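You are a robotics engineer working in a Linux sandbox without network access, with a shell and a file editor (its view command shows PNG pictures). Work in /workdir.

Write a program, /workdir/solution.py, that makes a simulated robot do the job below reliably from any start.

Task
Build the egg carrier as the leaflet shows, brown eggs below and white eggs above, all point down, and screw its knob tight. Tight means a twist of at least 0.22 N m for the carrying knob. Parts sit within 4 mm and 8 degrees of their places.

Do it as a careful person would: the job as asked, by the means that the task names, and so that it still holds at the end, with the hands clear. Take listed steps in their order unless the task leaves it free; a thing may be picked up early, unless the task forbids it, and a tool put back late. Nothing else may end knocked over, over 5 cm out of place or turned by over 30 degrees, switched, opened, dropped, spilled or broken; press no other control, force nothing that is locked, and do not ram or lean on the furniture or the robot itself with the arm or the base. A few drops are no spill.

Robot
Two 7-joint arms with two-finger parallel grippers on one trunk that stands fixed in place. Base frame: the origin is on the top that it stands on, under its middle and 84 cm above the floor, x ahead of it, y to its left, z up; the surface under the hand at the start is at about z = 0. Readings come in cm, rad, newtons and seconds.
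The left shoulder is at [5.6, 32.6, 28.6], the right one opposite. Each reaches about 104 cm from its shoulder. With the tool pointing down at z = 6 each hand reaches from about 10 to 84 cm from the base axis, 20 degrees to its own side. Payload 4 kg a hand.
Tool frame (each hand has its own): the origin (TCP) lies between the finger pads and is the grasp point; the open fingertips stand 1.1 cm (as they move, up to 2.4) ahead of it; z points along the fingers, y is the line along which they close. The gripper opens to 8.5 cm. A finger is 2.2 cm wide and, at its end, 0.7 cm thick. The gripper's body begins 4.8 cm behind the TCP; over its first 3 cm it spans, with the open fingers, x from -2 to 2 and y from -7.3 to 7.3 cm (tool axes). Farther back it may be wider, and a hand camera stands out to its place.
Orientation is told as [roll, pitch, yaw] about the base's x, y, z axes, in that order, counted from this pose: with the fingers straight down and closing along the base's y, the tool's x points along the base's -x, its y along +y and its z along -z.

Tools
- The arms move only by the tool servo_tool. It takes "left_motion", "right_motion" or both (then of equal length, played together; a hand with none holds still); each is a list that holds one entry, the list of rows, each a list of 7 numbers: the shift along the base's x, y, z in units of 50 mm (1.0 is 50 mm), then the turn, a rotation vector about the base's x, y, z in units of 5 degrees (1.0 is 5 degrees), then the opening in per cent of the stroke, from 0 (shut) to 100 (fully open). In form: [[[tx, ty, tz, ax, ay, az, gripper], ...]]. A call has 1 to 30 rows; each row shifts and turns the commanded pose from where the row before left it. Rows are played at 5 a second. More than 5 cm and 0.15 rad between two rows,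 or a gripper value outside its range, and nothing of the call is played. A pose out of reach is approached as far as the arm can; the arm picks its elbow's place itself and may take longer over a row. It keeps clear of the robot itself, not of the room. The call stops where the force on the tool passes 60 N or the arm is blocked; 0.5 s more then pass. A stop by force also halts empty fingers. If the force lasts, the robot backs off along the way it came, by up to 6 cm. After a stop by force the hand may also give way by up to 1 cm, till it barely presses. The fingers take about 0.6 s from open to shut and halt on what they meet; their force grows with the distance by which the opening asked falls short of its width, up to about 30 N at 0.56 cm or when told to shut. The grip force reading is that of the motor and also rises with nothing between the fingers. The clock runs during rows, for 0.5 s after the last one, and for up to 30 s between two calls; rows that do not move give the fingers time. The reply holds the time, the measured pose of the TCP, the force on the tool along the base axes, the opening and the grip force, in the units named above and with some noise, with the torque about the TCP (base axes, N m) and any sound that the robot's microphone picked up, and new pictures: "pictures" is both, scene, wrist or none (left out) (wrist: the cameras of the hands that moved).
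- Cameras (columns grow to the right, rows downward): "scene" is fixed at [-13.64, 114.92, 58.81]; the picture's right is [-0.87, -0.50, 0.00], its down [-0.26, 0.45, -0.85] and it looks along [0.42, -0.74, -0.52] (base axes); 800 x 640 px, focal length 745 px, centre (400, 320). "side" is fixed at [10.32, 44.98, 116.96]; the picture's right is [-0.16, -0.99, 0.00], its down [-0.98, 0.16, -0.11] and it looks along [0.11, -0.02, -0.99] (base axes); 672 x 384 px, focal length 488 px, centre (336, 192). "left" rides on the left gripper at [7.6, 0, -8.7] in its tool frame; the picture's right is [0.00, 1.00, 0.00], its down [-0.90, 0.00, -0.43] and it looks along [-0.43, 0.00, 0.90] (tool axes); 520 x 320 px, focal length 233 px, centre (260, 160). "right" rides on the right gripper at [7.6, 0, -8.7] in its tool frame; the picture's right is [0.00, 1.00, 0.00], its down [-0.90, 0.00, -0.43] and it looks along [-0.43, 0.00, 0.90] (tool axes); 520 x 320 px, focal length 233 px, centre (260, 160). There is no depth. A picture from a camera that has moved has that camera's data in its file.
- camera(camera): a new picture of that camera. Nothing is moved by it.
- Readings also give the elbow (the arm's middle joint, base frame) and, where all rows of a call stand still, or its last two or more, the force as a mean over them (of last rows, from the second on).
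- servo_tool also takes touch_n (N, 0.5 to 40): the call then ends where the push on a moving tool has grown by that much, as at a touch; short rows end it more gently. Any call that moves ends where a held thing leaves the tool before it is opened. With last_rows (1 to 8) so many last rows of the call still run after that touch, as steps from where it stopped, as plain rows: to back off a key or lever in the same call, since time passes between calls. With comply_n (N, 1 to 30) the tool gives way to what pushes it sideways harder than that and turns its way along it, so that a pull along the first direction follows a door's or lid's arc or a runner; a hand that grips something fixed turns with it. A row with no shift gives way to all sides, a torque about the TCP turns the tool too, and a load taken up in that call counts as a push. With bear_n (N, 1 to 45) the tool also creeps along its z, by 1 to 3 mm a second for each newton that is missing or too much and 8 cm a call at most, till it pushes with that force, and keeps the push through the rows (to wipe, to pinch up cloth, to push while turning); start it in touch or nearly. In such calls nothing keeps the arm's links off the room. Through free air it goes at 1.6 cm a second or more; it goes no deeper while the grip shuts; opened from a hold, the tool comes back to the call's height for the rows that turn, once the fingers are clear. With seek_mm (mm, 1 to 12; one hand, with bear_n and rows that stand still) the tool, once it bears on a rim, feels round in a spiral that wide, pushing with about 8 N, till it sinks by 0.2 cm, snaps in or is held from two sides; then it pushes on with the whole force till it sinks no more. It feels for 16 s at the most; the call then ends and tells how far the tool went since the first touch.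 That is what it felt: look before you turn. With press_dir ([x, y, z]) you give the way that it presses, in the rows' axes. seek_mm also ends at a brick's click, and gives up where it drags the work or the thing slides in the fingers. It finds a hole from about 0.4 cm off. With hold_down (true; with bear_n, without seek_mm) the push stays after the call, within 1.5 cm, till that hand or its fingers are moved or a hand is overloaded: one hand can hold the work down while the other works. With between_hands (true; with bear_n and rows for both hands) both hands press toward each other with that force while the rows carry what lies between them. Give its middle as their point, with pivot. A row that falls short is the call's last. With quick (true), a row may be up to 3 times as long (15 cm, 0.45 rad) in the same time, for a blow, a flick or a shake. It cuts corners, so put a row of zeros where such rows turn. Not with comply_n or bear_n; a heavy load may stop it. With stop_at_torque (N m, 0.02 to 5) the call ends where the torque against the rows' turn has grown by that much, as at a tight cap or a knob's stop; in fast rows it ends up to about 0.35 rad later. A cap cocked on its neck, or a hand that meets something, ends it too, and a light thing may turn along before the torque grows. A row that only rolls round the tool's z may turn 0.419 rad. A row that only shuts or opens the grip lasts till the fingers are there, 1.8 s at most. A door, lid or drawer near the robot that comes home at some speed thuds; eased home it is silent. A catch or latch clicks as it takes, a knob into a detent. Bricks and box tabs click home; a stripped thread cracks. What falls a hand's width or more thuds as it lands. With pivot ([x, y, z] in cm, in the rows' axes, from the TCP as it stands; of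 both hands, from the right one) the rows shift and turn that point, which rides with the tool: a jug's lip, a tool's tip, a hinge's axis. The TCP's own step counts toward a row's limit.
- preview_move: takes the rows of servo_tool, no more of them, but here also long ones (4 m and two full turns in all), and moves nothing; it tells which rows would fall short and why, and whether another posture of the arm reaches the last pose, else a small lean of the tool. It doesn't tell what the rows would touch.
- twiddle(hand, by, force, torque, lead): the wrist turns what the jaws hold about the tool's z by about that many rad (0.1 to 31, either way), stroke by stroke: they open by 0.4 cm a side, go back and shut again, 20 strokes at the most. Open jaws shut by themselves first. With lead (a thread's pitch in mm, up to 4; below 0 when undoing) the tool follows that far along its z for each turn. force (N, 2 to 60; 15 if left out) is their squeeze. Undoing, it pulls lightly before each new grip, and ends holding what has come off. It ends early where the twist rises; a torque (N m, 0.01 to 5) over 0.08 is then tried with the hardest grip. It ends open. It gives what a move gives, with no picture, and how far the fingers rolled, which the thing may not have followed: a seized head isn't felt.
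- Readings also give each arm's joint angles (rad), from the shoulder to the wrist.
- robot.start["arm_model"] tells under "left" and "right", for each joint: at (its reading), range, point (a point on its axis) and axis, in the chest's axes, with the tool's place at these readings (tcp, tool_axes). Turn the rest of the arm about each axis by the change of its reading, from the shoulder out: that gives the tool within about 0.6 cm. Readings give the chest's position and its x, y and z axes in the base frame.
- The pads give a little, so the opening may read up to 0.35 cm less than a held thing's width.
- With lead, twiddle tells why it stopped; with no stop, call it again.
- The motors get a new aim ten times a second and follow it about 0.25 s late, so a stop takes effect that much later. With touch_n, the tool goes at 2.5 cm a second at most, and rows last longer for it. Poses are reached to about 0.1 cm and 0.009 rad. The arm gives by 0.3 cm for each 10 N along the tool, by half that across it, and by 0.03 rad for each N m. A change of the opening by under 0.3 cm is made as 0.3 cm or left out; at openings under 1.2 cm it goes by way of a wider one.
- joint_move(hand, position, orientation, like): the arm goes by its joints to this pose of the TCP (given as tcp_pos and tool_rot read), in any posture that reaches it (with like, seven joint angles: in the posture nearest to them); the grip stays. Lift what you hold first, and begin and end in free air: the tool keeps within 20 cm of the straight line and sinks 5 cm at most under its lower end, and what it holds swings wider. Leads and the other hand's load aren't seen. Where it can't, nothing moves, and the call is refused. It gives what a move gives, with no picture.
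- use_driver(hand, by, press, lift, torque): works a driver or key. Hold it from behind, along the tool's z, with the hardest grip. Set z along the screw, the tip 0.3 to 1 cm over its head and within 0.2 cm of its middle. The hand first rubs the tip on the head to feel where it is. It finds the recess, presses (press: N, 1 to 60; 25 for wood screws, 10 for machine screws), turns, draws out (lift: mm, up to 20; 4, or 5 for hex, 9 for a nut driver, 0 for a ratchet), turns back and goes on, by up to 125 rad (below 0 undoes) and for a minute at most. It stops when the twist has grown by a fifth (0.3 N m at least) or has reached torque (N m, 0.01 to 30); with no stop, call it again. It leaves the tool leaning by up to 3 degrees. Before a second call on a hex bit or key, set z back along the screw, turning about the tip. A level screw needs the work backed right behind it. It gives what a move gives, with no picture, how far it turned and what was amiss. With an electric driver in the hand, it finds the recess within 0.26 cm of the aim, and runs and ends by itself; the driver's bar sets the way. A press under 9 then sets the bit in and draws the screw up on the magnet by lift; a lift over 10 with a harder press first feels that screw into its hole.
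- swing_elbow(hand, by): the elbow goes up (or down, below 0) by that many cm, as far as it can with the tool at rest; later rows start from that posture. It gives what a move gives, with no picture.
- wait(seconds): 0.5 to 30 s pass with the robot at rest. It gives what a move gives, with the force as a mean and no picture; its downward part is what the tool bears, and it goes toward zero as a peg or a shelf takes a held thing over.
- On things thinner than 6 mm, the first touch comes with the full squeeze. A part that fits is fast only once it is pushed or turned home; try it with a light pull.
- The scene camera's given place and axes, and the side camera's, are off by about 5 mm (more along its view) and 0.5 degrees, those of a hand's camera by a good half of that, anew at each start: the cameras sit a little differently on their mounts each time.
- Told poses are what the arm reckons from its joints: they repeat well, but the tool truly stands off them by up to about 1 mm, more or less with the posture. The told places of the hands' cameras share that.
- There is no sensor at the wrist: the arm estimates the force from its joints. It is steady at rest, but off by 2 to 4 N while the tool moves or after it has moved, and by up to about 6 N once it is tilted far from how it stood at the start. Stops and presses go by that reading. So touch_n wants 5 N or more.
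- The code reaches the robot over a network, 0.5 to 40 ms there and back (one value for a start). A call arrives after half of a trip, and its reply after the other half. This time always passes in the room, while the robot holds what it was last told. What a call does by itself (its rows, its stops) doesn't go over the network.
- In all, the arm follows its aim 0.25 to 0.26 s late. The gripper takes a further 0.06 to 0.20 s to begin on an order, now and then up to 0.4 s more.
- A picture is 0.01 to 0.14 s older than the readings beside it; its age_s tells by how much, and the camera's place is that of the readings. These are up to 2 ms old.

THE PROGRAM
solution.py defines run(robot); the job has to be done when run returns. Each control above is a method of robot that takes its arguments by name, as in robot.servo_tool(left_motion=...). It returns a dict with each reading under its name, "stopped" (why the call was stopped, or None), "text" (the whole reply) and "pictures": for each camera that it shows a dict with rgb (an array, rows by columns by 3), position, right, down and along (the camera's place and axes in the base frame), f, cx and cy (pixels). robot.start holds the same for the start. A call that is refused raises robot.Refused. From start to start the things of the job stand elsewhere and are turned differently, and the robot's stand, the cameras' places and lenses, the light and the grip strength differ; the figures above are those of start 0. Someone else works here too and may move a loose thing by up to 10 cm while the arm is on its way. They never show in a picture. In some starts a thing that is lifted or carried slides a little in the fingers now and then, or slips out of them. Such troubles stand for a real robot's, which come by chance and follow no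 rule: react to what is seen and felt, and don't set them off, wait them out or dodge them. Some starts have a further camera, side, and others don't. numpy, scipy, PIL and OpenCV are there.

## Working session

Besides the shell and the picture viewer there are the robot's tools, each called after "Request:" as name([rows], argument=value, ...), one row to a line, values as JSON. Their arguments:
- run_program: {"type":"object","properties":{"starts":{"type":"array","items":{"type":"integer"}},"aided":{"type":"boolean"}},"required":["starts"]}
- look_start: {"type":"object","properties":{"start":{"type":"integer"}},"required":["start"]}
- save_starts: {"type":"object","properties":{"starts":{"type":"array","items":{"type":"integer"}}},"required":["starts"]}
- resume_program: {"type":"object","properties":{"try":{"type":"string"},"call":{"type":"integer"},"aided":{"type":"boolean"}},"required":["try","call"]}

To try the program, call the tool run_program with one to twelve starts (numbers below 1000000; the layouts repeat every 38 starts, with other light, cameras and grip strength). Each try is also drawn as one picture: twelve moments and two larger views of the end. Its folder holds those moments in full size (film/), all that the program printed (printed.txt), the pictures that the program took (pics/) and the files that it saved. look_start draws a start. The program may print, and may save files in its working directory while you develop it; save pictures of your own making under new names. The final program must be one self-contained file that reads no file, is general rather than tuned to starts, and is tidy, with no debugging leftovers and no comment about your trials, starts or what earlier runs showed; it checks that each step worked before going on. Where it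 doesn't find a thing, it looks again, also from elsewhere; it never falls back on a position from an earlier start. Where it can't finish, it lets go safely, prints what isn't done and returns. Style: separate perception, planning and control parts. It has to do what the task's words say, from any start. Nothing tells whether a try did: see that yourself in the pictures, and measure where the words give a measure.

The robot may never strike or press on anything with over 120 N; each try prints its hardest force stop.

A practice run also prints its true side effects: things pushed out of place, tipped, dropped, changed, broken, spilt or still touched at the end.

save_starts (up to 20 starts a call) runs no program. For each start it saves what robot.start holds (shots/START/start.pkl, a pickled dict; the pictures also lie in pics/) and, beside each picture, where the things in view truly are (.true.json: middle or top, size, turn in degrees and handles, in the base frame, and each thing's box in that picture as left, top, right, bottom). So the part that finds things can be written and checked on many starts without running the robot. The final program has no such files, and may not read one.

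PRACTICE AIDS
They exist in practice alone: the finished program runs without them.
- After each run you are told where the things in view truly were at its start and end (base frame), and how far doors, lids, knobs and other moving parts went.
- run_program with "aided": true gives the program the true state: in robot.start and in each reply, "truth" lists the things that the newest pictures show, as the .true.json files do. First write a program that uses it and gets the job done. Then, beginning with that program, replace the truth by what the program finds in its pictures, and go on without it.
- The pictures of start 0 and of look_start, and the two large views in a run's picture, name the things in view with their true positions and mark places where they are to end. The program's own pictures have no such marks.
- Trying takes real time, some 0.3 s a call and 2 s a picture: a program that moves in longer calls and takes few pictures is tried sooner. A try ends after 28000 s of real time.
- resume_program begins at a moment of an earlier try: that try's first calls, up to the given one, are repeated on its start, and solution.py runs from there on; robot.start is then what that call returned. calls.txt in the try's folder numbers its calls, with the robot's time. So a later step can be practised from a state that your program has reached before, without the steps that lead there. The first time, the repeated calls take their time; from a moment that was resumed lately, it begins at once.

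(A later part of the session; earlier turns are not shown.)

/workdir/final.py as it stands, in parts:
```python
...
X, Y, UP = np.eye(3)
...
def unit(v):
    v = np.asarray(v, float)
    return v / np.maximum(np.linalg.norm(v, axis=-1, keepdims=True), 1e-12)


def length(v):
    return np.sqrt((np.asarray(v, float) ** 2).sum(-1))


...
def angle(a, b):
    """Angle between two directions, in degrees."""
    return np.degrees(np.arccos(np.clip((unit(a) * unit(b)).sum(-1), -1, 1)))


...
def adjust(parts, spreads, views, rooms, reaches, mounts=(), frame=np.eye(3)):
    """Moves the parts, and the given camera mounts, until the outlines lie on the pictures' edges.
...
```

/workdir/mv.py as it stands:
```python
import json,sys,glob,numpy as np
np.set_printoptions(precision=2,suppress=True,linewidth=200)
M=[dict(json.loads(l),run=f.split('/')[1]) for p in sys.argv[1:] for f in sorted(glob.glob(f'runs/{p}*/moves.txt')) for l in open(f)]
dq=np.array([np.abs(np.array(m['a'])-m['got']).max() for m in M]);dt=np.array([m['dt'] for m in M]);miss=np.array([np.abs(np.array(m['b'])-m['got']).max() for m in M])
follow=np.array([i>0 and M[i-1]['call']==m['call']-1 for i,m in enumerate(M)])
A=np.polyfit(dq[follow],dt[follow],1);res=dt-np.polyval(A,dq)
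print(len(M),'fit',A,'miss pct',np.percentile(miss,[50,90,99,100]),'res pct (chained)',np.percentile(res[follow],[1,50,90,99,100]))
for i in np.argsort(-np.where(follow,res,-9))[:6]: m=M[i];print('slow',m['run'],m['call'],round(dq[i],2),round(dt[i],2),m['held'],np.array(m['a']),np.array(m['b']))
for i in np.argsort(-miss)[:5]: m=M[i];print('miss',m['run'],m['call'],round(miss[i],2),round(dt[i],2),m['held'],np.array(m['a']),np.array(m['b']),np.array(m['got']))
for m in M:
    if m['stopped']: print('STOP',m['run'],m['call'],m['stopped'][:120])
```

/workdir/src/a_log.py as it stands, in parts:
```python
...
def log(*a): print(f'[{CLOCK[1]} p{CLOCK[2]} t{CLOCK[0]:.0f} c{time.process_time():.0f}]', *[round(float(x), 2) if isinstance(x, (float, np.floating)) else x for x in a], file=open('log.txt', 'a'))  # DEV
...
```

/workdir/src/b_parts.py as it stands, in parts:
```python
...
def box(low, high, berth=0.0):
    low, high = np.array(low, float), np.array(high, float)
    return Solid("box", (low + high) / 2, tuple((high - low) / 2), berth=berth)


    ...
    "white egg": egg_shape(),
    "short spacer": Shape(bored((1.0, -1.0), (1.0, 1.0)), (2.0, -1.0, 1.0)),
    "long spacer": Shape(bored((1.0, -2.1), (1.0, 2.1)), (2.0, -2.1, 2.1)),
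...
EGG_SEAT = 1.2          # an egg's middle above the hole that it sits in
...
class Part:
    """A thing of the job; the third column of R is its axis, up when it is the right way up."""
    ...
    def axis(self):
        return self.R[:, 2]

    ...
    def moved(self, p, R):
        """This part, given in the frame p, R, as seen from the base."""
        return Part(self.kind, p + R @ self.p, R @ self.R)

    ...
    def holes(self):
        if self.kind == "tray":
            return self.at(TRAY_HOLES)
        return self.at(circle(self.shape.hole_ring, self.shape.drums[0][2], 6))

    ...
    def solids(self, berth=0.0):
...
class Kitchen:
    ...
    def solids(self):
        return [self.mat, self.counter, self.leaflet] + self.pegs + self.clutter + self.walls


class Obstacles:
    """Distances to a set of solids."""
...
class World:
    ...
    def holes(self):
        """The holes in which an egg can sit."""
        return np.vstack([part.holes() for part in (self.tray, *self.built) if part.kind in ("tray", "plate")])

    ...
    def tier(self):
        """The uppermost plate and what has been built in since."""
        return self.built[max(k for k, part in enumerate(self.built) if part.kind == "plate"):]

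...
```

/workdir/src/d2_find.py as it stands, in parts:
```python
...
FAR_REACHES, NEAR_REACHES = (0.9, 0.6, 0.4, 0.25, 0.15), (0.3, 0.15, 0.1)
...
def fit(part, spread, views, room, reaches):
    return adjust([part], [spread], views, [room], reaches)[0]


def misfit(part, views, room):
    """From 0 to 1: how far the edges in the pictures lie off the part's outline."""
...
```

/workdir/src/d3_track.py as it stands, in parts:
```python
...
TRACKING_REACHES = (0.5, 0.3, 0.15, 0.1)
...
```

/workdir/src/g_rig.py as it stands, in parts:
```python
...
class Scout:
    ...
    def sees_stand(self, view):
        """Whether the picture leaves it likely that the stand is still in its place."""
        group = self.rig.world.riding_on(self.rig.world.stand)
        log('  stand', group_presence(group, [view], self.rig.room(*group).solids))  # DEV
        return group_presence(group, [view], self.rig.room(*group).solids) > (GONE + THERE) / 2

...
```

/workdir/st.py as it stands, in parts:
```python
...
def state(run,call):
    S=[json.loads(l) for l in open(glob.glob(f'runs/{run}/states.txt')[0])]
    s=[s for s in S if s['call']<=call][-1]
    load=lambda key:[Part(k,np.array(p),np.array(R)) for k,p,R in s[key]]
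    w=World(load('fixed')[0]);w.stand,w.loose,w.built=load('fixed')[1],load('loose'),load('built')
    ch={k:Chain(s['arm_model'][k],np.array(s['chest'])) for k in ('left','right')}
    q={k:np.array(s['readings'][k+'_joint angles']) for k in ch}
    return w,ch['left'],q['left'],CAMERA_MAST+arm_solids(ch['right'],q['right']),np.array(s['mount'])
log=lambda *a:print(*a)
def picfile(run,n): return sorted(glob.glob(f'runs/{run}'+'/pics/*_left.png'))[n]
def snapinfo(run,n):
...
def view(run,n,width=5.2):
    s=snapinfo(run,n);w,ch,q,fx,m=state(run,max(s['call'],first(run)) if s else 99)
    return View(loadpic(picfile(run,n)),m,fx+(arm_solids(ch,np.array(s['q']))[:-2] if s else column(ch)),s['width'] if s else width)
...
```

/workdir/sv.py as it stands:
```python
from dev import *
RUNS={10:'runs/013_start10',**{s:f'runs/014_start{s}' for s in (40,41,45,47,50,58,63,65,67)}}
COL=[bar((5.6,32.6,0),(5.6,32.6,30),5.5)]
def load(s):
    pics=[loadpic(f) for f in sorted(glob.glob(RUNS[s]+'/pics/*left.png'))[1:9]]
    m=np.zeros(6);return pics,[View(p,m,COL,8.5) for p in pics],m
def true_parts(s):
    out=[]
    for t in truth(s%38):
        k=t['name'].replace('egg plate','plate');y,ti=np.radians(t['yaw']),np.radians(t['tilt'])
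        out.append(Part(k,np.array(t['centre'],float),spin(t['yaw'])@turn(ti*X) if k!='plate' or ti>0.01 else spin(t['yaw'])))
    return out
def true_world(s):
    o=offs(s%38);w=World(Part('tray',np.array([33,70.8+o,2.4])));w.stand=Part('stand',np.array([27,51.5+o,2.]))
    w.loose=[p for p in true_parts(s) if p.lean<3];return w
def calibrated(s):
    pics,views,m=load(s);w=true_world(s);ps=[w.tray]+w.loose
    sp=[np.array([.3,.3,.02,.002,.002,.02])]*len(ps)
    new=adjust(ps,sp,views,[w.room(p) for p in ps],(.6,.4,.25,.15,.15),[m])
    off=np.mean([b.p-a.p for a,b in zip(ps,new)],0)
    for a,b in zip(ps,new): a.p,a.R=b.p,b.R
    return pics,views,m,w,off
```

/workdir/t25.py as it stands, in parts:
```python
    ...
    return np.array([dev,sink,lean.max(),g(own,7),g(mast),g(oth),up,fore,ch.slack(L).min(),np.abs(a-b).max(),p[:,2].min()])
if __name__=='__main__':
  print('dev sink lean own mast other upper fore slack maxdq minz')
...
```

```bash
cd /workdir; python mv.py 023 | cut -c1-170 | grep -v '^miss'; for r in runs/023*; do echo "$r $(grep -c refused $r/log.txt) $(grep -cE 'SLIPPED' $r/log.txt) $(grep -c MISSED $r/log.txt) $(grep -c GONE $r/log.txt) $(grep -c PRESS $r/log.txt) $(grep -c 'TURN BACK' $r/log.txt) $(grep -c 'loose in' $r/log.txt) aside $(grep -c aside $r/log.txt) noway $(grep -c 'no way' $r/log.txt)"; done;  awk -F'[][ ]' '$2>=290' runs/023_start177/log.txt | grep -E 'built brown|PLACE|TURN|on post' | sed -E 's/ presence//; s/built brown egg//' | cut -c1-140 | head -50
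```

```text
5284 fit [2.82 0.73] miss pct [0.03 0.07 0.14 0.48] res pct (chained) [-0.22  0.    0.08  0.59  1.37]
slow 023_start187 518 0.57 3.7 white egg [-1.12  0.24 -1.61  2.34 -1.69 -0.55  0.24] [-0.71  0.27 -1.33  2.26 -1.19 -0.14 -0.2 ]
slow 023_start155 664 0.34 2.6 None [ 0.61 -0.09  1.22  2.07  0.    0.74 -1.52] [ 0.42 -0.42  1.47  2.    0.17  0.65 -1.2 ]
slow 023_start155 613 0.46 2.9 long spacer [ 0.05  0.55  1.51  2.01  0.3   1.1  -0.62] [-0.02  0.49  1.46  1.61 -0.19  1.15 -0.45]
slow 023_start183 1110 0.47 2.9 None [-1.62  0.83  0.41  1.24 -0.87  0.85 -1.08] [-1.59  0.84  0.41  1.21 -0.79  0.87 -0.6 ]
slow 023_start155 650 0.35 2.5 lid [ 0.41  0.3   1.89  1.88 -0.52  1.11  0.36] [ 0.76  0.14  1.58  2.12 -0.58  0.96  0.05]
slow 023_start183 1038 0.46 2.8 None [-1.48  0.82 -0.7   1.82  0.1   1.4   1.21] [-1.49  0.85 -0.79  1.79  0.17  1.46  0.72]
STOP 023_start175 412 stopped (left hand): the held thing left the tool; the commanded pose is now the measured one
STOP 023_start187 328 stopped (left hand): the held thing left the tool; the commanded pose is now the measured one
runs/023_start155 0 0 0 0 0 0 0 aside 1 noway 0
runs/023_start160 0 0 0 0 0 0 0 aside 0 noway 0
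runs/023_start171 0 0 0 0 0 0 0 aside 0 noway 0
runs/023_start173 0 0 0 0 0 0 0 aside 0 noway 0
runs/023_start175 0 1 0 0 0 0 1 aside 0 noway 0
runs/023_start177 0 0 0 0 0 0 0 aside 0 noway 0
runs/023_start178 0 0 0 0 0 1 0 aside 0 noway 0
runs/023_start179 0 0 0 0 0 0 0 aside 0 noway 0
runs/023_start183 0 0 0 0 0 0 0 aside 0 noway 0
runs/023_start187 0 1 1 0 0 0 1 aside 0 noway 0
runs/023_start188 0 0 1 0 0 0 0 aside 0 noway 0
runs/023_start189 1 0 0 0 0 0 0 aside 0 noway 0
[310 p58 t522 c58]   on post plate [27.03 51.58  5.6 ] lean 0.9 yaw 31.4 (err [ 0.03  0.08 -0.1 ] true 0 yaw 31.0) misfits [0.4  0.82 0.82]
[310 p58 t522 c58]    [22.44 48.82  6.06] lean 11.8 (err [-0.06  0.02  0.06] true 9) off [-0.03 -0.04 -0.08] 0.82 4
[324 p61 t543 c59]    [22.45 48.81  6.05] lean 12.4 (err [-0.05  0.01  0.05] true 9) off [-0.02 -0.04 -0.09] 0.76 7
[324 p61 t543 c59]    [31.58 54.33  6.06] lean 2.9 (err [-0.02  0.03  0.06] true 5) off [ 0.07 -0.06 -0.08] 0.73 7
[324 p61 t543 c59]    [26.9  56.88  6.13] lean 3.5 (err [0.   0.08 0.03] true 3) off [ 0.04 -0.04 -0.01] 0.83 7
[324 p61 t543 c60]    [27.13 46.25  6.02] lean 12.8 (err [0.03 0.05 0.02] true 5) off [ 0.01 -0.07 -0.11] 0.78 7
[350 p64 t590 c61]    [27.12 46.28  6.05] lean 11.1 (err [0.02 0.08 0.05] true 5) off [-0.   -0.05 -0.09] 0.79 10
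[350 p64 t590 c61]    [22.32 54.1   6.06] lean 7.5 (err [-0.08  0.1   0.06] true 3) off [-0.02 -0.05 -0.07] 0.78 10
[361 p67 t605 c63]    [22.35 54.12  6.05] lean 7.5 (err [-0.05  0.12  0.05] true 3) off [ 0.02 -0.04 -0.09] 0.81 13
[361 p67 t605 c63]    [31.69 49.04  6.05] lean 8.4 (err [-0.01  0.04  0.05] true 3) off [ 0.04 -0.04 -0.09] 0.75 13
[385 p70 t646 c64]    [31.68 49.05  6.04] lean 8.8 (err [-0.02  0.05  0.04] true 3) off [ 0.04 -0.04 -0.1 ] 0.76 16
[385 p70 t646 c86] == PLACE brown egg [27.12 46.32  6.14]
[415 p76 t710 c88]   on post plate [26.99 51.65  5.66] lean 1.0 yaw 31.9 (err [-0.01  0.05 -0.04] true 0 yaw 31.0) misfits [0.56 0.86 0.79]
[420 p77 t719 c88]    [27.19 46.34  6.05] lean 9.2 (err [-0.01  0.14  0.05] true 6) off [ 0.02  0.02 -0.09] 0.83 1
[420 p77 t719 c88] == PLACE brown egg [31.67 49.13  6.14]
[455 p83 t772 c91]   on post plate [26.92 51.62  5.71] lean 2.9 yaw 31.7 (err [-0.08  0.12  0.01] true 2 yaw 32.0) misfits [0.61 0.87 0.88]
[461 p84 t781 c91]    [31.67 48.88  6.42] lean 1.4 (err [-0.03 -0.02  0.42] true 4) off [ 0.09 -0.09  0.29] 0.88 1
[482 p88 t810 c94]   on post plate [26.98 51.63  5.63] lean 1.1 yaw 31.0 (err [-0.02  0.13 -0.07] true 0 yaw 31.0) misfits [0.43 0.83 0.83]
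[482 p88 t810 c94]    [31.57 54.34  6.1 ] lean 4.9 (err [-0.03  0.14  0.1 ] true 5) off [ 0.03 -0.01 -0.04] 0.75 4
[482 p88 t810 c94]    [26.88 56.94  6.16] lean 5.0 (err [-0.02  0.14  0.06] true 3) off [-0.01  0.02  0.02] 0.87 4
[482 p88 t810 c94]    [22.32 54.2   6.13] lean 5.8 (err [-0.08  0.2   0.13] true 3) off [-0.03  0.01 -0.  ] 0.85 4
[482 p88 t810 c94]    [22.4  48.95  6.07] lean 11.9 (err [-0.    0.15  0.07] true 8) off [-0.05  0.06 -0.06] 0.77 4
[500 p91 t838 c96]    [22.41 48.96  6.01] lean 6.3 (err [0.01 0.16 0.01] true 8) off [-0.04  0.07 -0.13] 0.72 7
[500 p91 t838 c96]    [27.05 46.31  6.04] lean 9.6 (err [-0.05  0.11  0.04] true 6) off [-0.03 -0.01 -0.1 ] 0.76 7
[515 p94 t860 c96]    [27.05 46.31  6.04] lean 9.4 (err [-0.05  0.11  0.04] true 6) off [-0.03 -0.01 -0.1 ] 0.77 10
[515 p94 t860 c97]    [31.67 49.09  6.  ] lean 5.3 (err [-0.03  0.19  0.  ] true 4) off [ 0.04  0.03 -0.14] 0.73 10
[515 p94 t860 c104] == PLACE brown egg [27.09 46.32  6.14]
[561 p104 t941 c114] == PLACE brown egg [27.09 46.32  6.14]
[573 p107 t959 c116]   on post plate [27.01 51.65  5.67] lean 1.6 yaw 31.8 (err [ 0.01  0.05 -0.03] true 0 yaw 31.0) misfits [0.46 0.82 0.79
[579 p108 t968 c116]    [27.19 46.35  5.97] lean 8.2 (err [-0.11  0.15 -0.13] true 3) off [ 0.2   0.03 -0.17] 0.81 1
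[603 p112 t1007 c119]   on post plate [27.03 51.66  5.68] lean 0.3 yaw 32.6 (err [ 0.03  0.16 -0.02] true 0 yaw 33.0) misfits [0.4  0.82 0.8
[603 p112 t1007 c119]    [31.54 54.49  6.09] lean 3.5 (err [0.04 0.09 0.09] true 5) off [ 0.08  0.02 -0.04] 0.75 4
[603 p112 t1007 c119]    [26.82 56.95  6.19] lean 2.1 (err [0.02 0.15 0.09] true 4) off [0.06 0.03 0.05] 0.8 4
[603 p112 t1007 c119]    [22.33 54.11  6.09] lean 9.3 (err [0.03 0.21 0.09] true 3) off [ 0.04  0.05 -0.04] 0.78 4
[618 p115 t1032 c120]    [22.31 54.08  6.09] lean 6.8 (err [0.01 0.18 0.09] true 3) off [ 0.03  0.02 -0.05] 0.8 7
[618 p115 t1032 c120]    [22.55 48.83  6.04] lean 13.1 (err [0.05 0.13 0.04] true 8) off [ 0.03  0.06 -0.09] 0.75 7
[631 p118 t1053 c121]    [22.53 48.84  6.04] lean 10.6 (err [0.03 0.14 0.04] true 8) off [ 0.    0.07 -0.1 ] 0.77 10
[631 p118 t1053 c121]    [31.78 49.25  6.02] lean 8.9 (err [-0.02  0.15  0.02] true 4) off [ 0.08  0.08 -0.11] 0.69 10
[654 p121 t1090 c122]    [31.78 49.23  6.03] lean 8.9 (err [-0.02  0.13  0.03] true 4) off [ 0.08  0.05 -0.11] 0.72 13
[654 p121 t1090 c122]    [27.29 46.34  6.09] lean 6.1 (err [-0.01  0.14 -0.01] true 3) off [ 0.06  0.01 -0.04] 0.77 13
[668 p124 t1110 c123]    [27.3  46.33  6.1 ] lean 7.4 (err [-0.    0.13  0.  ] true 3) off [ 0.07  0.01 -0.04] 0.79 16
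[668 p124 t1110 c137] == PLACE brown egg [22.52 48.77  6.14]
[690 p130 t1161 c145]   on post plate [27.01 51.63  5.66] lean 0.5 yaw 32.3 (err [-0.09  0.13 -0.04] true 0 yaw 33.0) misfits [0.4  0.81 0.7
[693 p131 t1163 c146]   on post plate [26.98 51.62  5.67] lean 0.6 yaw 32.3 (err [-0.12  0.12 -0.03] true 0 yaw 33.0) misfits [0.42 0.84 0.7
[700 p132 t1169 c146]   on post plate [26.99 51.62  5.67] lean 1.0 yaw 32.0 (err [-0.01  0.12 -0.03] true 1 yaw 32.0) misfits [0.46 0.82 0.7
[705 p133 t1178 c146]    [22.55 48.71  5.88] lean 9.8 (err [-0.05  0.11 -0.12] true 5) off [ 0.05 -0.1  -0.26] 0.75 1
[705 p133 t1178 c146] == PLACE brown egg [31.67 49.14  6.14]
[735 p139 t1221 c149]   on post plate [26.94 51.63  5.69] lean 2.9 yaw 32.6 (err [-0.06  0.13 -0.01] true 1 yaw 33.0) misfits [0.49 0.88 0.8
[741 p140 t1230 c149]    [31.61 48.85  6.41] lean 1.7 (err [ 0.01 -0.05  0.41] true 4) off [ 0.02 -0.12  0.27] 0.9 1
[762 p144 t1262 c152]   on post plate [26.99 51.61  5.66] lean 0.5 yaw 30.5 (err [-0.01  0.11 -0.04] true 0 yaw 30.0) misfits [0.36 0.82 0.8
```

```bash
cd /workdir && cat > eggs.py <<'E'
import re,sys,glob,json,numpy as np
allend=[];rows=[];pairs=[]
for d in sorted(x for p in sys.argv[1:] for x in glob.glob(f'runs/{p}*')):
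    L=open(d+'/log.txt').read().split('\n');seq=[];hand=None;src=0;lean=0
    for l in L:
        m=re.search(r'take \w+ egg .*?lean ([\d.]+)',l)
        if m: src=float(m[1])
        m=re.search(r'in hand \w+ egg .*lean ([\d.]+) \(err.*true (\d+)',l)
        if m: hand=(float(m[1]),int(m[2]))
        m=re.search(r'hover tool lean ([\d.]+)',l)
        if m: lean=float(m[1])
        m=re.search(r'built (\w+) egg \[([^]]*)\] lean ([\d.]+) \(err.*true (\d+)\).* (\d+)$',l)
        if m:
            p=np.array(m[2].split(),float)
            if m[5]=='1' and hand: seq.append([p,src,hand,lean,int(m[4]),None]);hand=None
            elif int(m[5])>=4:
                pairs.append((float(m[3]),int(m[4]),int(m[5]),m[1]=='white'))
    last={}
    for s in map(json.loads,open(d+'/snaps.txt')):
        for n,c,t,y in s['truth']:
            if 'egg' in n and 'plate' not in n:
                for e in seq:
                    if np.linalg.norm(e[0]-c)<1: e[5]=t
    print(d[5:],' '.join(f"{'L' if e[1]>15 else ''}{e[2][1]}>{e[4]}>{e[5]}" for e in seq))
    allend+=[e[5] for e in seq if e[5] is not None]
print('end tilts',np.bincount(allend))
P=np.array(pairs)
for w in (0,1):
  for t in range(10):
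    k=(P[:,1]==t)&(P[:,3]==w)
    if k.any(): print('white' if w else 'brown','true',t,k.sum(),'meas pct',np.percentile(P[k,0],[10,50,90,100]).round(1))
E
python eggs.py 023 022 021
```

```text
021_start114 0>4>0 0>2>2 0>0>3 1>1>1 0>4>2 1>0>0 1>3>3 0>2>2 0>3>0 1>2>3 0>3>2 1>1>1
021_start115 1>5>1 0>3>2 0>3>0 1>1>0 0>2>4 0>2>2 0>6>2 0>2>2 4>8>7 0>3>1 0>2>2 L1>1>2
021_start116 
021_start121 0>4>0 0>5>3 5>3>8 0>1>1 0>1>2 2>0>0 0>3>2 0>4>2 5>5>3 0>1>1 0>3>4 L1>2>1
021_start123 0>6>1 1>3>3 0>3>2 1>2>0 6>4>2 0>2>1 0>3>0 0>2>2 0>4>2 0>3>2 4>4>8 1>3>4
021_start124 5>7>5 2>2>3 0>4>2 0>1>3 4>4>2 4>7>7 2>4>3 0>1>2 0>4>1 0>5>3 0>4>7 4>4>2 L1>2>3
021_start126 1>1>5 4>3>1 0>3>0 3>3>6 2>2>2 0>1>1 0>2>2 0>3>3 2>2>0 0>4>3 0>2>1 L0>2>2
021_start128 0>5>2 8>6>7 0>2>2 0>2>3 1>1>1 1>4>5 0>7>3 1>2>2
021_start131 0>3>0 0>1>1 0>3>0 0>2>1 0>2>2 L2>5>4 0>4>0 0>3>1 0>4>1 1>3>6 0>2>2 1>1>1
021_start134 0>5>1 1>1>1 0>2>4 0>2>1 0>1>1 L2>2>2 0>2>1 0>1>1 0>3>1 0>3>2 0>3>5 L1>2>4
021_start143 0>3>1 0>2>2 0>2>3 0>4>4
021_start146 6>6>2 0>2>1 0>1>0 0>2>0 0>3>3 1>1>2 0>3>2 0>1>1 0>1>0 1>2>2 0>2>1 0>2>2
022_start118 0>5>4 3>2>2 0>0>3 0>1>0 1>3>2 0>2>0 1>3>0 0>2>2 1>3>2 0>2>1 1>2>1 0>2>2
023_start155 1>5>2 0>2>1 0>3>0 0>2>0 0>4>6 4>5>3 1>5>2 0>2>0 1>6>2 0>3>5 0>2>4 L1>2>1
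023_start160 5>7>5 0>0>0 0>0>4 1>2>0 0>1>1 0>1>0 3>6>2 0>4>2 0>3>0 0>4>2 3>5>3 1>2>2
023_start171 0>4>1 0>2>3 0>2>2 5>4>6 0>2>2 L2>2>4 5>6>2 0>3>4 0>5>2 1>4>7 0>0>0 1>4>2
023_start173 1>5>2 0>4>8 0>2>0 0>1>0 0>0>0 0>1>0 0>6>3 0>2>4 0>5>1 0>2>2 3>2>4 0>3>5
023_start175 4>7>7 0>1>1 0>1>4 0>1>0 0>1>1 1>1>1 0>3>1 0>2>1 0>2>1 0>0>0 L1>2>0 L1>1>1
023_start177 6>10>4 0>6>4 0>3>4 0>5>4 0>3>3 0>3>5 5>6>4 3>4>5 1>3>4 4>5>4 4>4>5 3>4>4 4>5>5
023_start178 0>1>5 0>6>4 0>2>0 0>2>2 1>6>8 0>3>3 0>3>0 0>1>2 0>3>0 5>5>4 4>3>4 1>1>0 1>3>4 1>1>0
023_start179 4>7>3 0>2>5 6>1>5 L1>4>2 L3>4>2 5>2>2 2>3>1 1>4>2 0>4>0 1>3>5 0>3>0 0>1>1
023_start183 0>5>2 0>1>0 0>7>5 0>2>2 5>2>3 0>1>1 4>0>0 1>3>1 0>1>1 0>4>3 4>5>1 1>1>1 4>7>2 5>1>1 2>2>2
023_start187 0>5>0 0>0>0 0>4>3 4>7>6 0>1>2 0>1>3 1>3>4 0>2>4 1>5>4 1>3>6 4>1>2 L1>1>0
023_start188 4>3>4 0>3>4 0>2>0 0>5>8 0>2>2 0>1>0 1>1>6 0>4>4 1>3>3 0>1>1 0>4>3 L1>2>3
023_start189 6>6>7 0>2>2 0>4>6 0>2>1 0>2>1 1>0>0 0>5>1 0>4>4 0>1>2 1>3>2 0>2>1 0>4>5
end tilts [50 57 73 32 34 17  8  7  5]
brown true 0 13 meas pct [0.  3.6 8.4 9.6]
brown true 1 43 meas pct [2.  4.5 8.  9.4]
brown true 2 67 meas pct [2.  4.8 7.7 9.8]
brown true 3 52 meas pct [ 3.4  5.8  8.3 14.5]
brown true 4 27 meas pct [ 2.2  5.3  9.4 10.4]
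brown true 5 17 meas pct [ 1.9  5.6 10.8 12.8]
brown true 6 7 meas pct [3.5 7.2 9.5 9.6]
brown true 7 10 meas pct [2.6 5.2 7.5 9.3]
brown true 8 4 meas pct [ 7.6 11.2 12.7 13.1]
brown true 9 2 meas pct [11.9 12.1 12.3 12.4]
white true 0 10 meas pct [1.2 1.7 3.5 4.1]
white true 1 43 meas pct [1.1 2.9 5.3 6.3]
white true 2 48 meas pct [ 1.3  2.9  6.1 11. ]
white true 3 37 meas pct [1.1 3.4 5.5 8. ]
white true 4 17 meas pct [ 1.8  4.2  7.8 13.3]
white true 5 11 meas pct [ 4.   6.9  9.4 10.3]
white true 6 5 meas pct [6.1 7.2 8.3 8.6]
white true 7 2 meas pct [10.7 10.8 10.8 10.8]
```

```bash
cd /workdir && cat > eggs2.py <<'E'
import re,sys,glob,json,numpy as np
rows=[]
for d in sorted(x for p in sys.argv[1:] for x in glob.glob(f'runs/{p}*')):
    L=open(d+'/log.txt').read().split('\n');hands=[];src=None;seq=[]
    for l in L:
        m=re.search(r'take \w+ egg .*?lean ([\d.]+)(?: \(err.*?true (\d+))?',l)
        if m: src=(float(m[1]),int(m[2] or -1));hands=[]
        m=re.search(r'in hand \w+ egg .*lean ([\d.]+) \(err \[([^]]*)\] true (\d+)\) slid \[([^]]*)\] \[([^]]*)\].*misfit ([\d.]+)',l)
        if m: hands.append((float(m[1]),int(m[3]),np.array(m[4].split(),float),np.array(m[5].split(),float),np.array(m[2].split(),float)))
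        m=re.search(r'built (\w+) egg \[([^]]*)\] lean ([\d.]+) \(err.*true (\d+)\).* 1$',l)
        if m and hands: seq.append([d[5:],np.array(m[2].split(),float),src,hands,int(m[4]),None,int(l[1:].split()[0])]);hands=[]
    for e in seq:
        hist=[t for s in map(json.loads,open(d+'/snaps.txt')) if s['call']>=e[6] for n,c,t,y in s['truth'] if 'egg' in n and 'plate' not in n and np.linalg.norm(e[1]-c)<0.8]
        e[5]=hist
    rows+=seq
up=[r for r in rows if r[2][0]<1 and r[2][1]==0]
print('upright sources',len(up),'true tilt at first hover',np.bincount([r[3][0][1] for r in up]))
print('measured at first hover pct',np.percentile([r[3][0][0] for r in up],[10,50,75,90,97,100]))
print('slid xz pct',np.percentile([np.hypot(r[3][0][2][0],r[3][0][2][2]) for r in up],[10,50,75,90,97,100]).round(2))
print('turn comps rms',np.sqrt(np.mean([r[3][0][3]**2 for r in up],0)).round(1),'mean',np.mean([r[3][0][3] for r in up],0).round(1))
print('pos err rms',np.sqrt(np.mean([r[3][0][4]**2 for r in up],0)).round(2))
for lo,hi in ((0,1),(1,2),(2,3),(3,4),(4,20)):
    k=[r for r in up if lo<=r[3][0][0]<hi and r[5]]
    print('correction',lo,hi,len(k),'end tilt',np.bincount([r[5][-1] for r in k]))
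for r in up:
    if r[3][0][1]>=2 or np.hypot(r[3][0][2][0],r[3][0][2][2])>0.35: print(r[0],r[6],r[3][0])
for r in rows:
    if r[5] and r[5][-1]>=6 and r[3][0][0]<2.5: print('late',r[0],r[6],r[2],r[3][0][:2],[t for i,t in enumerate(r[5]) if i==0 or t!=r[5][i-1]])
E
python eggs2.py 023 022 021
```

```text
upright sources 240 true tilt at first hover [191  46   2   1]
measured at first hover pct [0.7   1.8   2.925 4.01  4.983 7.7  ]
slid xz pct [0.04 0.11 0.16 0.21 0.28 0.4 ]
turn comps rms [1.6 2.  0. ] mean [-0.1  0.4  0. ]
pos err rms [0.07 0.11 0.1 ]
correction 0 1 53 end tilt [15 17 11  3  5  2]
correction 1 2 76 end tilt [19 16 21 11  5  3  1]
correction 2 3 51 end tilt [ 6 15 14  7  4  1  2  0  2]
correction 3 4 32 end tilt [2 3 8 5 7 3 1 2 1]
correction 4 20 28 end tilt [0 1 6 3 5 3 3 5 2]
021_start123 119 (0.8, 0, array([-0.27,  0.04,  0.26]), array([-0.07, -0.79,  0.  ]), array([ 0.05, -0.27, -0.19]))
021_start124 153 (1.5, 2, array([ 0.05,  0.11, -0.07]), array([ 0.77, -1.18, -0.01]), array([ 0.02,  0.06, -0.05]))
021_start126 208 (4.4, 3, array([ 0.16, -0.03,  0.2 ]), array([ 4.34,  0.34, -0.01]), array([-0.07, -0.14, -0.15]))
021_start126 369 (1.3, 2, array([ 0.18, -0.01,  0.09]), array([-1.33, -0.06, -0.01]), array([ 0.03, -0.08, -0.03]))
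023_start183 231 (4.5, 1, array([-0.27, -0.03,  0.29]), array([ 2.37,  3.97, -0.05]), array([-0.1 ,  0.44, -0.31]))
late 023_start155 244 (0.0, 0) (1.0, 0) [4, 3, 4, 6]
late 023_start178 238 (0.1, 0) (2.0, 1) [6, 5, 6, 5, 6, 5, 6, 5, 6, 7, 8]
```

```bash
cd /workdir && cat > t30.py <<'E'
from st import *
import pickle
out=[]
for d in sorted(x for p in sys.argv[1:] for x in glob.glob(f'runs/{p}*')):
    run=d[5:];S=[json.loads(l) for l in open(d+'/snaps.txt')]
    for i,s in enumerate(S):
        if not s['held'] or 'egg' not in s['held'][0] or S[i-1]['held']: continue
        w,ch,q,fx,m=state(run,s['call']);p,R=np.array(s['p']),np.array(s['R'])
        held=Part(s['held'][0],np.array(s['held'][1]),np.array(s['held'][2]));part=held.moved(p,R)
        if part.lean>5 or length((part.p-w.stand.p)[:2])>7: continue
        T=[t for t in s['truth'] if 'egg' in t[0] and length(part.p-t[1])<1]
        if not T: continue
        v=view(run,s['n']);room=Obstacles(w.kitchen.solids())
        closing=R@Y;along=unit(part.axis-(part.axis@closing)*closing);frame=np.stack([np.cross(closing,along),closing,along],1)
        res=[part]+[adjust([part],[np.array(sp)],[v],[room],NEAR_REACHES,frame=frame)[0] for sp in ([.3,.04,.3,.1,.15,.1],[.3,.04,.3,1e-3,1e-3,1e-3],[.03,.01,.03,1e-3,1e-3,1e-3])]
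        out.append(dict(run=run,call=s['call'],R=R,err=[r.p-T[0][1] for r in res],mis=[misfit(r,[v],room) for r in res],tilt=T[0][2],turn=angle(res[1].axis,part.axis),nb=sum(b.is_egg for b in w.tier()),lying=False))
pickle.dump(out,open('t30.pkl','wb'))
E=np.array([o['err'] for o in out]);Et=np.array([np.array(o['err'])@o['R'] for o in out]);M=np.array([o['mis'] for o in out])
print(len(out),'tilt',np.bincount([o['tilt'] for o in out]))
for k,n in enumerate(('dead','free','fixedR','tight')):
    print(n,'mean',E[:,k].mean(0),'sd',E[:,k].std(0),'lat pct',np.percentile(length(E[:,k,:2]),[50,90,100]),'tool mean',Et[:,k].mean(0),'sd',Et[:,k].std(0),'misfit',np.percentile(M[:,k],[50,90,100]))
a=(E[:,0]+E[:,2])/2;print('avg',a.std(0),np.percentile(length(a[:,:2]),[50,90,100]))
print('misfit gain free vs fixedR',np.percentile(M[:,2]-M[:,1],[50,90,100]),'shift fixedR',np.percentile(length(E[:,2]-E[:,0]),[50,90,99,100]))
E
python t30.py 023 021_start12; cat >> eggs2.py <<'E'
from collections import defaultdict
by=defaultdict(list);cnt=defaultdict(int)
for r in rows:
    k=cnt[r[0]];cnt[r[0]]+=1
    if r[3][0][0]<2 and r[5] and k<12: by[k%6].append((r[4],r[5][-1]))
for k in range(6): a=np.array(by[k]);print('order',k,len(a),'placed',np.bincount(a[:,0]),'end',np.bincount(a[:,1]))
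print('lying: true at first hover',[(r[3][0][1],r[3][0][0]) for r in rows if r[2][0]>15])
E
python eggs2.py 023 022 021 | tail -7
```

```text
207 tilt [141  46   5   3   4   4   3   0   1]
dead mean [ 0.02 -0.   -0.02] sd [0.06 0.09 0.06] lat pct [0.09 0.17 0.3 ] tool mean [-0.   -0.    0.02] sd [0.09 0.05 0.07] misfit [0.58 0.92 1.  ]
free mean [ 0.   -0.04 -0.05] sd [0.07 0.1  0.08] lat pct [0.09 0.21 0.34] tool mean [-0.04  0.    0.06] sd [0.1  0.05 0.09] misfit [0.24 0.91 1.  ]
fixedR mean [ 0.01 -0.05 -0.05] sd [0.07 0.09 0.08] lat pct [0.1  0.19 0.3 ] tool mean [-0.03  0.    0.06] sd [0.1  0.05 0.09] misfit [0.26 0.91 1.  ]
tight mean [ 0.01 -0.01 -0.02] sd [0.06 0.08 0.07] lat pct [0.08 0.15 0.3 ] tool mean [-0.   -0.    0.02] sd [0.09 0.05 0.07] misfit [0.46 0.92 1.  ]
avg [0.06 0.08 0.06] [0.08 0.15 0.24]
misfit gain free vs fixedR [0.01 0.06 0.22] shift fixedR [0.1  0.2  0.35 0.41]
order 0 26 placed [0 1 2 9 4 6 3 1] end [7 5 8 3 2 1]
order 1 28 placed [ 2  7 11  4  2  1  1] end [2 8 7 5 4 2]
order 2 29 placed [2 3 8 9 3 2 1 1] end [11  5  6  2  4  1]
order 3 16 placed [1 5 8 1 1] end [8 2 3 2 0 1]
order 4 22 placed [ 2  3 10  4  3] end [4 6 7 1 2 1 1]
order 5 25 placed [ 2 12  8  2  1] end [6 8 7 2 1 1]
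lying: true at first hover [(1, 1.1), (1, 2.2), (1, 0.9), (0, 1.6), (2, 3.9), (2, 1.6), (1, 1.4), (1, 1.5), (2, 4.5), (1, 0.5), (1, 4.9), (1, 3.1), (4, 6.2), (1, 1.3), (1, 1.9)]
```

```bash
cd /workdir && for r in 023_start155 023_start177 023_start183; do echo $r $(ls runs/$r/pics/*_left.png | wc -l) $(wc -l < runs/$r/snaps.txt) $(ls runs/$r/pics/*_left.png | tail -2); done; cat > t31.py <<'E'
from st import *
import pickle
def cases(pats):
  for d in sorted(x for p in pats for x in glob.glob(f'runs/{p}*')):
    run=d[5:];S=[json.loads(l) for l in open(d+'/snaps.txt')];L=open(d+'/log.txt').read().split('\n');done=set()
    for i,l in enumerate(L):
        if 'on post' in l and 'built' in L[i+1] and L[i+1].endswith(' 4'):
            n=int(l.split()[1][1:]);call=int(l[1:].split()[0]);tier='white' if 'white' in L[i+1] else 'brown'
            if tier in done or n>=len(glob.glob(d+'/pics/*_left.png')): continue
            done.add(tier)
            w,ch,q,fx,m=state(run,call);pl=w.tier()[0]
            w.built=w.built[:w.built.index(pl)+1]+[Part(tier+' egg',h+EGG_SEAT*UP) for h in pl.holes()];w.loose=[]
            views=[view(run,k) for k in range(n-3,n+1)];T=[t for s in S if n-3<=s['n']<=n for t in s['truth']]
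            tr=[]
            for e in w.tier()[1:]:
                t=[t for t in T if t[0]==e.kind and length(e.p-t[1])<1];tr.append(t[-1][2] if t else -1)
            yield run,w,views,tr
if __name__=='__main__':
  rows=[]
  blind=Obstacles([box((-500,-500,-500),(500,500,500))])
  for run,w,views,tr in cases(sys.argv[1:]):
    tier=w.tier();rooms=[w.room(p) for p in tier]
    spread=np.array([0.2,0.2,0.1,0.04,0.04,0.25])
    fitted=adjust(tier,[spread],views,rooms,FAR_REACHES)
    if np.mean([misfit(p,views,r) for p,r in zip(fitted,rooms)])>0.7: print('bad',run);continue
    alone=adjust(fitted[:1],[spread/4],views,rooms[:1],NEAR_REACHES)[0]
    for k,(e,room,t) in enumerate(zip(fitted[1:],rooms[1:],tr)):
        e0=Part(e.kind,e.p);r=[t,e.kind[0]=='w',fit(e0,np.array([.25,.25,.3,.2,.2,.2]),views,room,TRACKING_REACHES).lean]
        for base in (e0,Part(e.kind,alone.holes()[k]+EGG_SEAT*UP)):
            for sp in (0.003,0.012):
                d=Part('short spacer',base.p-0.45*UP)
                r.append(adjust([d,base],[np.array([sp,sp,.2,.2,.2,1e-3])],views,[blind,room],NEAR_REACHES+(0.1,))[1].lean)
        if t>=0: rows.append(r)
  A=np.array(rows,float);np.save('t31.npy',A)
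  for wh in (0,1):
    B=A[A[:,1]==wh]
    for k,n in enumerate(('free','group.003','group.012','plate.003','plate.012')):
        e=B[:,2+k]-B[:,0];print('white' if wh else 'brown',n,len(B),'bias %.1f sd %.1f max %.1f corr %.2f'%(e.mean(),e.std(),e.max(),np.corrcoef(B[:,0],B[:,2+k])[0,1]))
  print(A[A[:,0]>=6].round(1))
E
python t31.py 023 022 021
```

```text
023_start155 138 137 runs/023_start155/pics/827_left.png runs/023_start155/pics/834_left.png
023_start177 175 174 runs/023_start177/pics/986_left.png runs/023_start177/pics/996_left.png
023_start183 212 211 runs/023_start183/pics/994_left.png runs/023_start183/pics/998_left.png
bad 023_start183
bad 023_start183
brown free 132 bias 2.0 sd 2.9 max 11.0 corr 0.08
brown group.003 132 bias -0.1 sd 1.7 max 6.9 corr 0.51
brown group.012 132 bias -0.0 sd 1.7 max 6.8 corr 0.50
brown plate.003 132 bias 0.7 sd 1.9 max 7.5 corr 0.45
brown plate.012 132 bias 0.7 sd 1.9 max 7.7 corr 0.44
white free 120 bias 1.0 sd 2.0 max 9.7 corr 0.44
white group.003 120 bias -0.2 sd 1.2 max 4.1 corr 0.58
white group.012 120 bias -0.2 sd 1.2 max 4.1 corr 0.59
white plate.003 120 bias 0.5 sd 1.7 max 8.7 corr 0.39
white plate.012 120 bias 0.4 sd 1.7 max 8.5 corr 0.41
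[[ 6.   0.   4.1  3.3  3.3  6.3  6. ]
 [ 7.   0.   3.9  6.4  6.3  7.5  7.4]
 [ 7.   0.   3.2  2.9  3.1  2.4  2.6]
 [ 7.   0.   0.1  6.5  6.3  6.2  5.9]
 [ 7.   0.   9.2  9.4  9.6 10.2 10.2]
 [ 9.   0.   6.8  4.7  4.6  7.3  7.1]
 [ 6.   0.   3.1  4.2  4.1  8.8  8.6]
 [ 6.   1.   9.1  5.6  5.4  6.2  6.2]
 [ 7.   0.   2.7  4.5  4.5  3.   2.9]
 [ 6.   0.   7.5  3.6  3.9  3.9  4. ]
 [ 6.   0.   2.2  3.   2.4  1.6  1.5]]
```

```bash
cd /workdir && ls && wc -l src/*.py && cat src/d3_track.py
```

```text
__pycache__
base_x.py
col_t.py
dev.py
drift.npy
ed.py
eggs.py
eggs2.py
exp
final.py
jm.npy
kin_t.py
lint.py
log.txt
meas.py
meas1.py
meas2.py
mk.sh
mv.py
near.py
odd.sh
ov_t.py
p1.py
p2.py
p3.py
pics
room2.py
room3.py
room_t.py
rs.py
runs
shots
solution.py
src
src_bak1
src_bak2
src_bak3
src_bak4
st.py
start0
sv.py
t1.py
t10.py
t11.py
t12.py
t13.py
t14.py
t15.py
t16.py
t17.py
t18.py
t19.py
t2.py
t20.py
t21.py
t22.py
t23.py
t24.py
t25.py
t26.py
t27.py
t28.py
t29.py
t3.py
t30.pkl
t30.py
t31.npy
t31.py
t4.py
t5.py
t6.py
t7.py
t8.py
t9.py
tl.py
tools_truth.py
view
    69 src/a_head.py
    28 src/a_log.py
   342 src/b_parts.py
   178 src/c_robot.py
   302 src/d1_outline.py
   169 src/d2_find.py
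   102 src/d3_track.py
   203 src/e1_space.py
   258 src/e2_grasp.py
   151 src/f_arm.py
   247 src/g_rig.py
   204 src/h_hand.py
   164 src/i_job.py
  2417 total
# =============================================================================
# Perception: keeping track of known parts
# =============================================================================

TRACKING_REACHES = (0.5, 0.3, 0.15, 0.1)
THERE, GONE = 0.42, 0.2     # the presence above which a part counts as seen, and under which as missing
TOLERANCE, TOLERANCE_DEGREES = 0.4, 8.0


def presence(part, views, room, blur=0.5):
    """From 0 to 1: how much of the outline that should be in sight is there.  One half if little should."""
    agreed, count = sum(tally(view, part.kind, view.trace(part, room), blur) for view in views).sum(-1)
    return (agreed + 2) / (count + 4)


def locate(part, view, room, world):
    """The part as a single picture shows it next to its known pose, or None if it isn't there."""
    start, spread = settled(part, world, 3) or (part, FREE_SPREAD)
    seen = fit(start, np.minimum(spread, (0.4, 0.4, 0.04, 0.03, 0.03, 0.15)), [view], room, TRACKING_REACHES)
    log('  locate', tell(seen), 'moved', seen.p - part.p, 'presence', presence(seen, [view], room))  # DEV
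    return seen if presence(seen, [view], room) > THERE else None


def group_rooms(group, solids):
    """What may hide each part of a group: the solids, and the rest of the group."""
    return [Obstacles(solids + [s for other in group if other is not part for s in other.solids()]) for part in group]


def group_presence(group, views, solids):
    agreed, count = sum(tally(view, part.kind, view.trace(part, room))
                        for part, room in zip(group, group_rooms(group, solids)) for view in views).sum(-1)
    return (agreed + 2) / (count + 4)


def slid(group, views, solids):
    """The tray or the stand and its riders, moved a little as one to where the views show them; None if they don't."""
    spread = np.array([0.3, 0.3, 1e-3, 1e-4, 1e-4, 0.02 if group[0].kind == "tray" else 1e-4])
    seen = adjust(group, [spread], views, group_rooms(group, solids), TRACKING_REACHES)
    log('  slid', group[0].kind, seen[0].p, 'by', seen[0].p - group[0].p, 'presence', group_presence(seen, views, solids))  # DEV
    return seen if group_presence(seen, views, solids) > THERE else None


def moved_away(group, views, solids):
    """As slid, for a group that may be a hand's width away.  Its uppermost wide part gives it away."""
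    lead = [part for part in group if part.shape.radius > 5][-1]
    found = best_place(lead.kind, views, Obstacles(solids), patch(lead.p - lead.drop() * UP, 11, 0.7))
    return found and slid([part.shifted((found.p - lead.p) * (1, 1, 0)) for part in group], views, solids)


def squeezed(held, square):
    """A part, given in the tool frame, after the fingers have centred it and, if so, set it square."""
    if square:
        across = unit(held.axis * (1, 0, 1))
        held = Part(held.kind, held.p, held.R @ upright_to(across @ held.R))
    return held.shifted(-held.p[1] * Y)


def in_hand(held, p, R, view, room):
    """How the picture shows a held part to lie in the fingers of a tool at p, R; None if it doesn't."""
    part, closing = held.moved(p, R), R @ Y
    along = unit(part.axis - (part.axis @ closing) * closing + 1e-3 * R[:, 2])
    frame = np.stack([np.cross(closing, along), closing, along], 1)
    spread = np.array([0.3, 0.04, 0.3, 0.1 if part.is_egg else 0.02, 0.15, 0.1 if part.is_egg else 0.3])

    def fitted(start, reaches):
        return adjust([start], [spread], [view], [room], reaches, frame=frame)[0]

    seen = fitted(part, NEAR_REACHES)
    if misfit(seen, [view], room) > 0.35:
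        pads = p + R @ (0, 0, 1.2)
        starts = [part.turned(turn(np.radians(swing) * closing), pads) for swing in (0, -15, 15, -35, 35)]
        seen = min([seen] + [fitted(start, FAR_REACHES) for start in starts],
                   key=lambda pose: misfit(pose, [view], room) + 0.002 * angle(pose.axis, part.axis))
    log('  in hand', tell(seen), 'slid', (seen.p - part.p) @ R, np.degrees(turn_between(part.R, seen.R) @ frame), 'presence', presence(seen, [view], room), 'misfit', misfit(seen, [view], room))  # DEV
    return seen.seen_from(p, R) if presence(seen, [view], room) > THERE else None


def turn_on_post(parts, views, rooms):
    """By how many degrees the first part, with the others on it, has turned round the post."""
    spread = np.array([0.04, 0.04, 0.05, 0.04, 0.04, 0.25])
    fits = [adjust([part.turned(spin(start), parts[0].p) for part in parts], [spread], views, rooms, FAR_REACHES)
            for start in (0, -18, 18)]
    misfits = [np.mean([misfit(part, views, room) for part, room in zip(poses, rooms)]) for poses in fits]
    best = fits[np.argmin(misfits + np.array([0, 0.03, 0.03]))][0]
    log('  on post', tell(best), 'misfits', np.array(misfits))  # DEV
    return (best.hole_turn - parts[0].hole_turn + 30) % 60 - 30


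def as_built(goal, views, room):
    """The part as the views show it in or near its place in the carrier, or None if it isn't there."""
    spread = np.array([0.25, 0.25, 0.3, 0.2, 0.2, 0.2] if goal.is_egg else [0.05, 0.05, 0.3, 0.04, 0.04, 0.2])
    seen = fit(goal, spread, views, room, TRACKING_REACHES)
    log('  built', tell(seen), 'off', seen.p - goal.p, 'presence', presence(seen, views, room), len(views))  # DEV
    return seen if presence(seen, views, room) > THERE else None


def sits_well(seen, goal, share):
    """Whether a part, if it was seen at all, uses no more than this share of the tolerance of its place."""
    if seen is None:
        return False
    askew = max(seen.lean, abs(seen.hole_turn) if goal.shape.hole_ring else 0)
    return length(seen.p - goal.p) < share * TOLERANCE and askew < share * TOLERANCE_DEGREES
```

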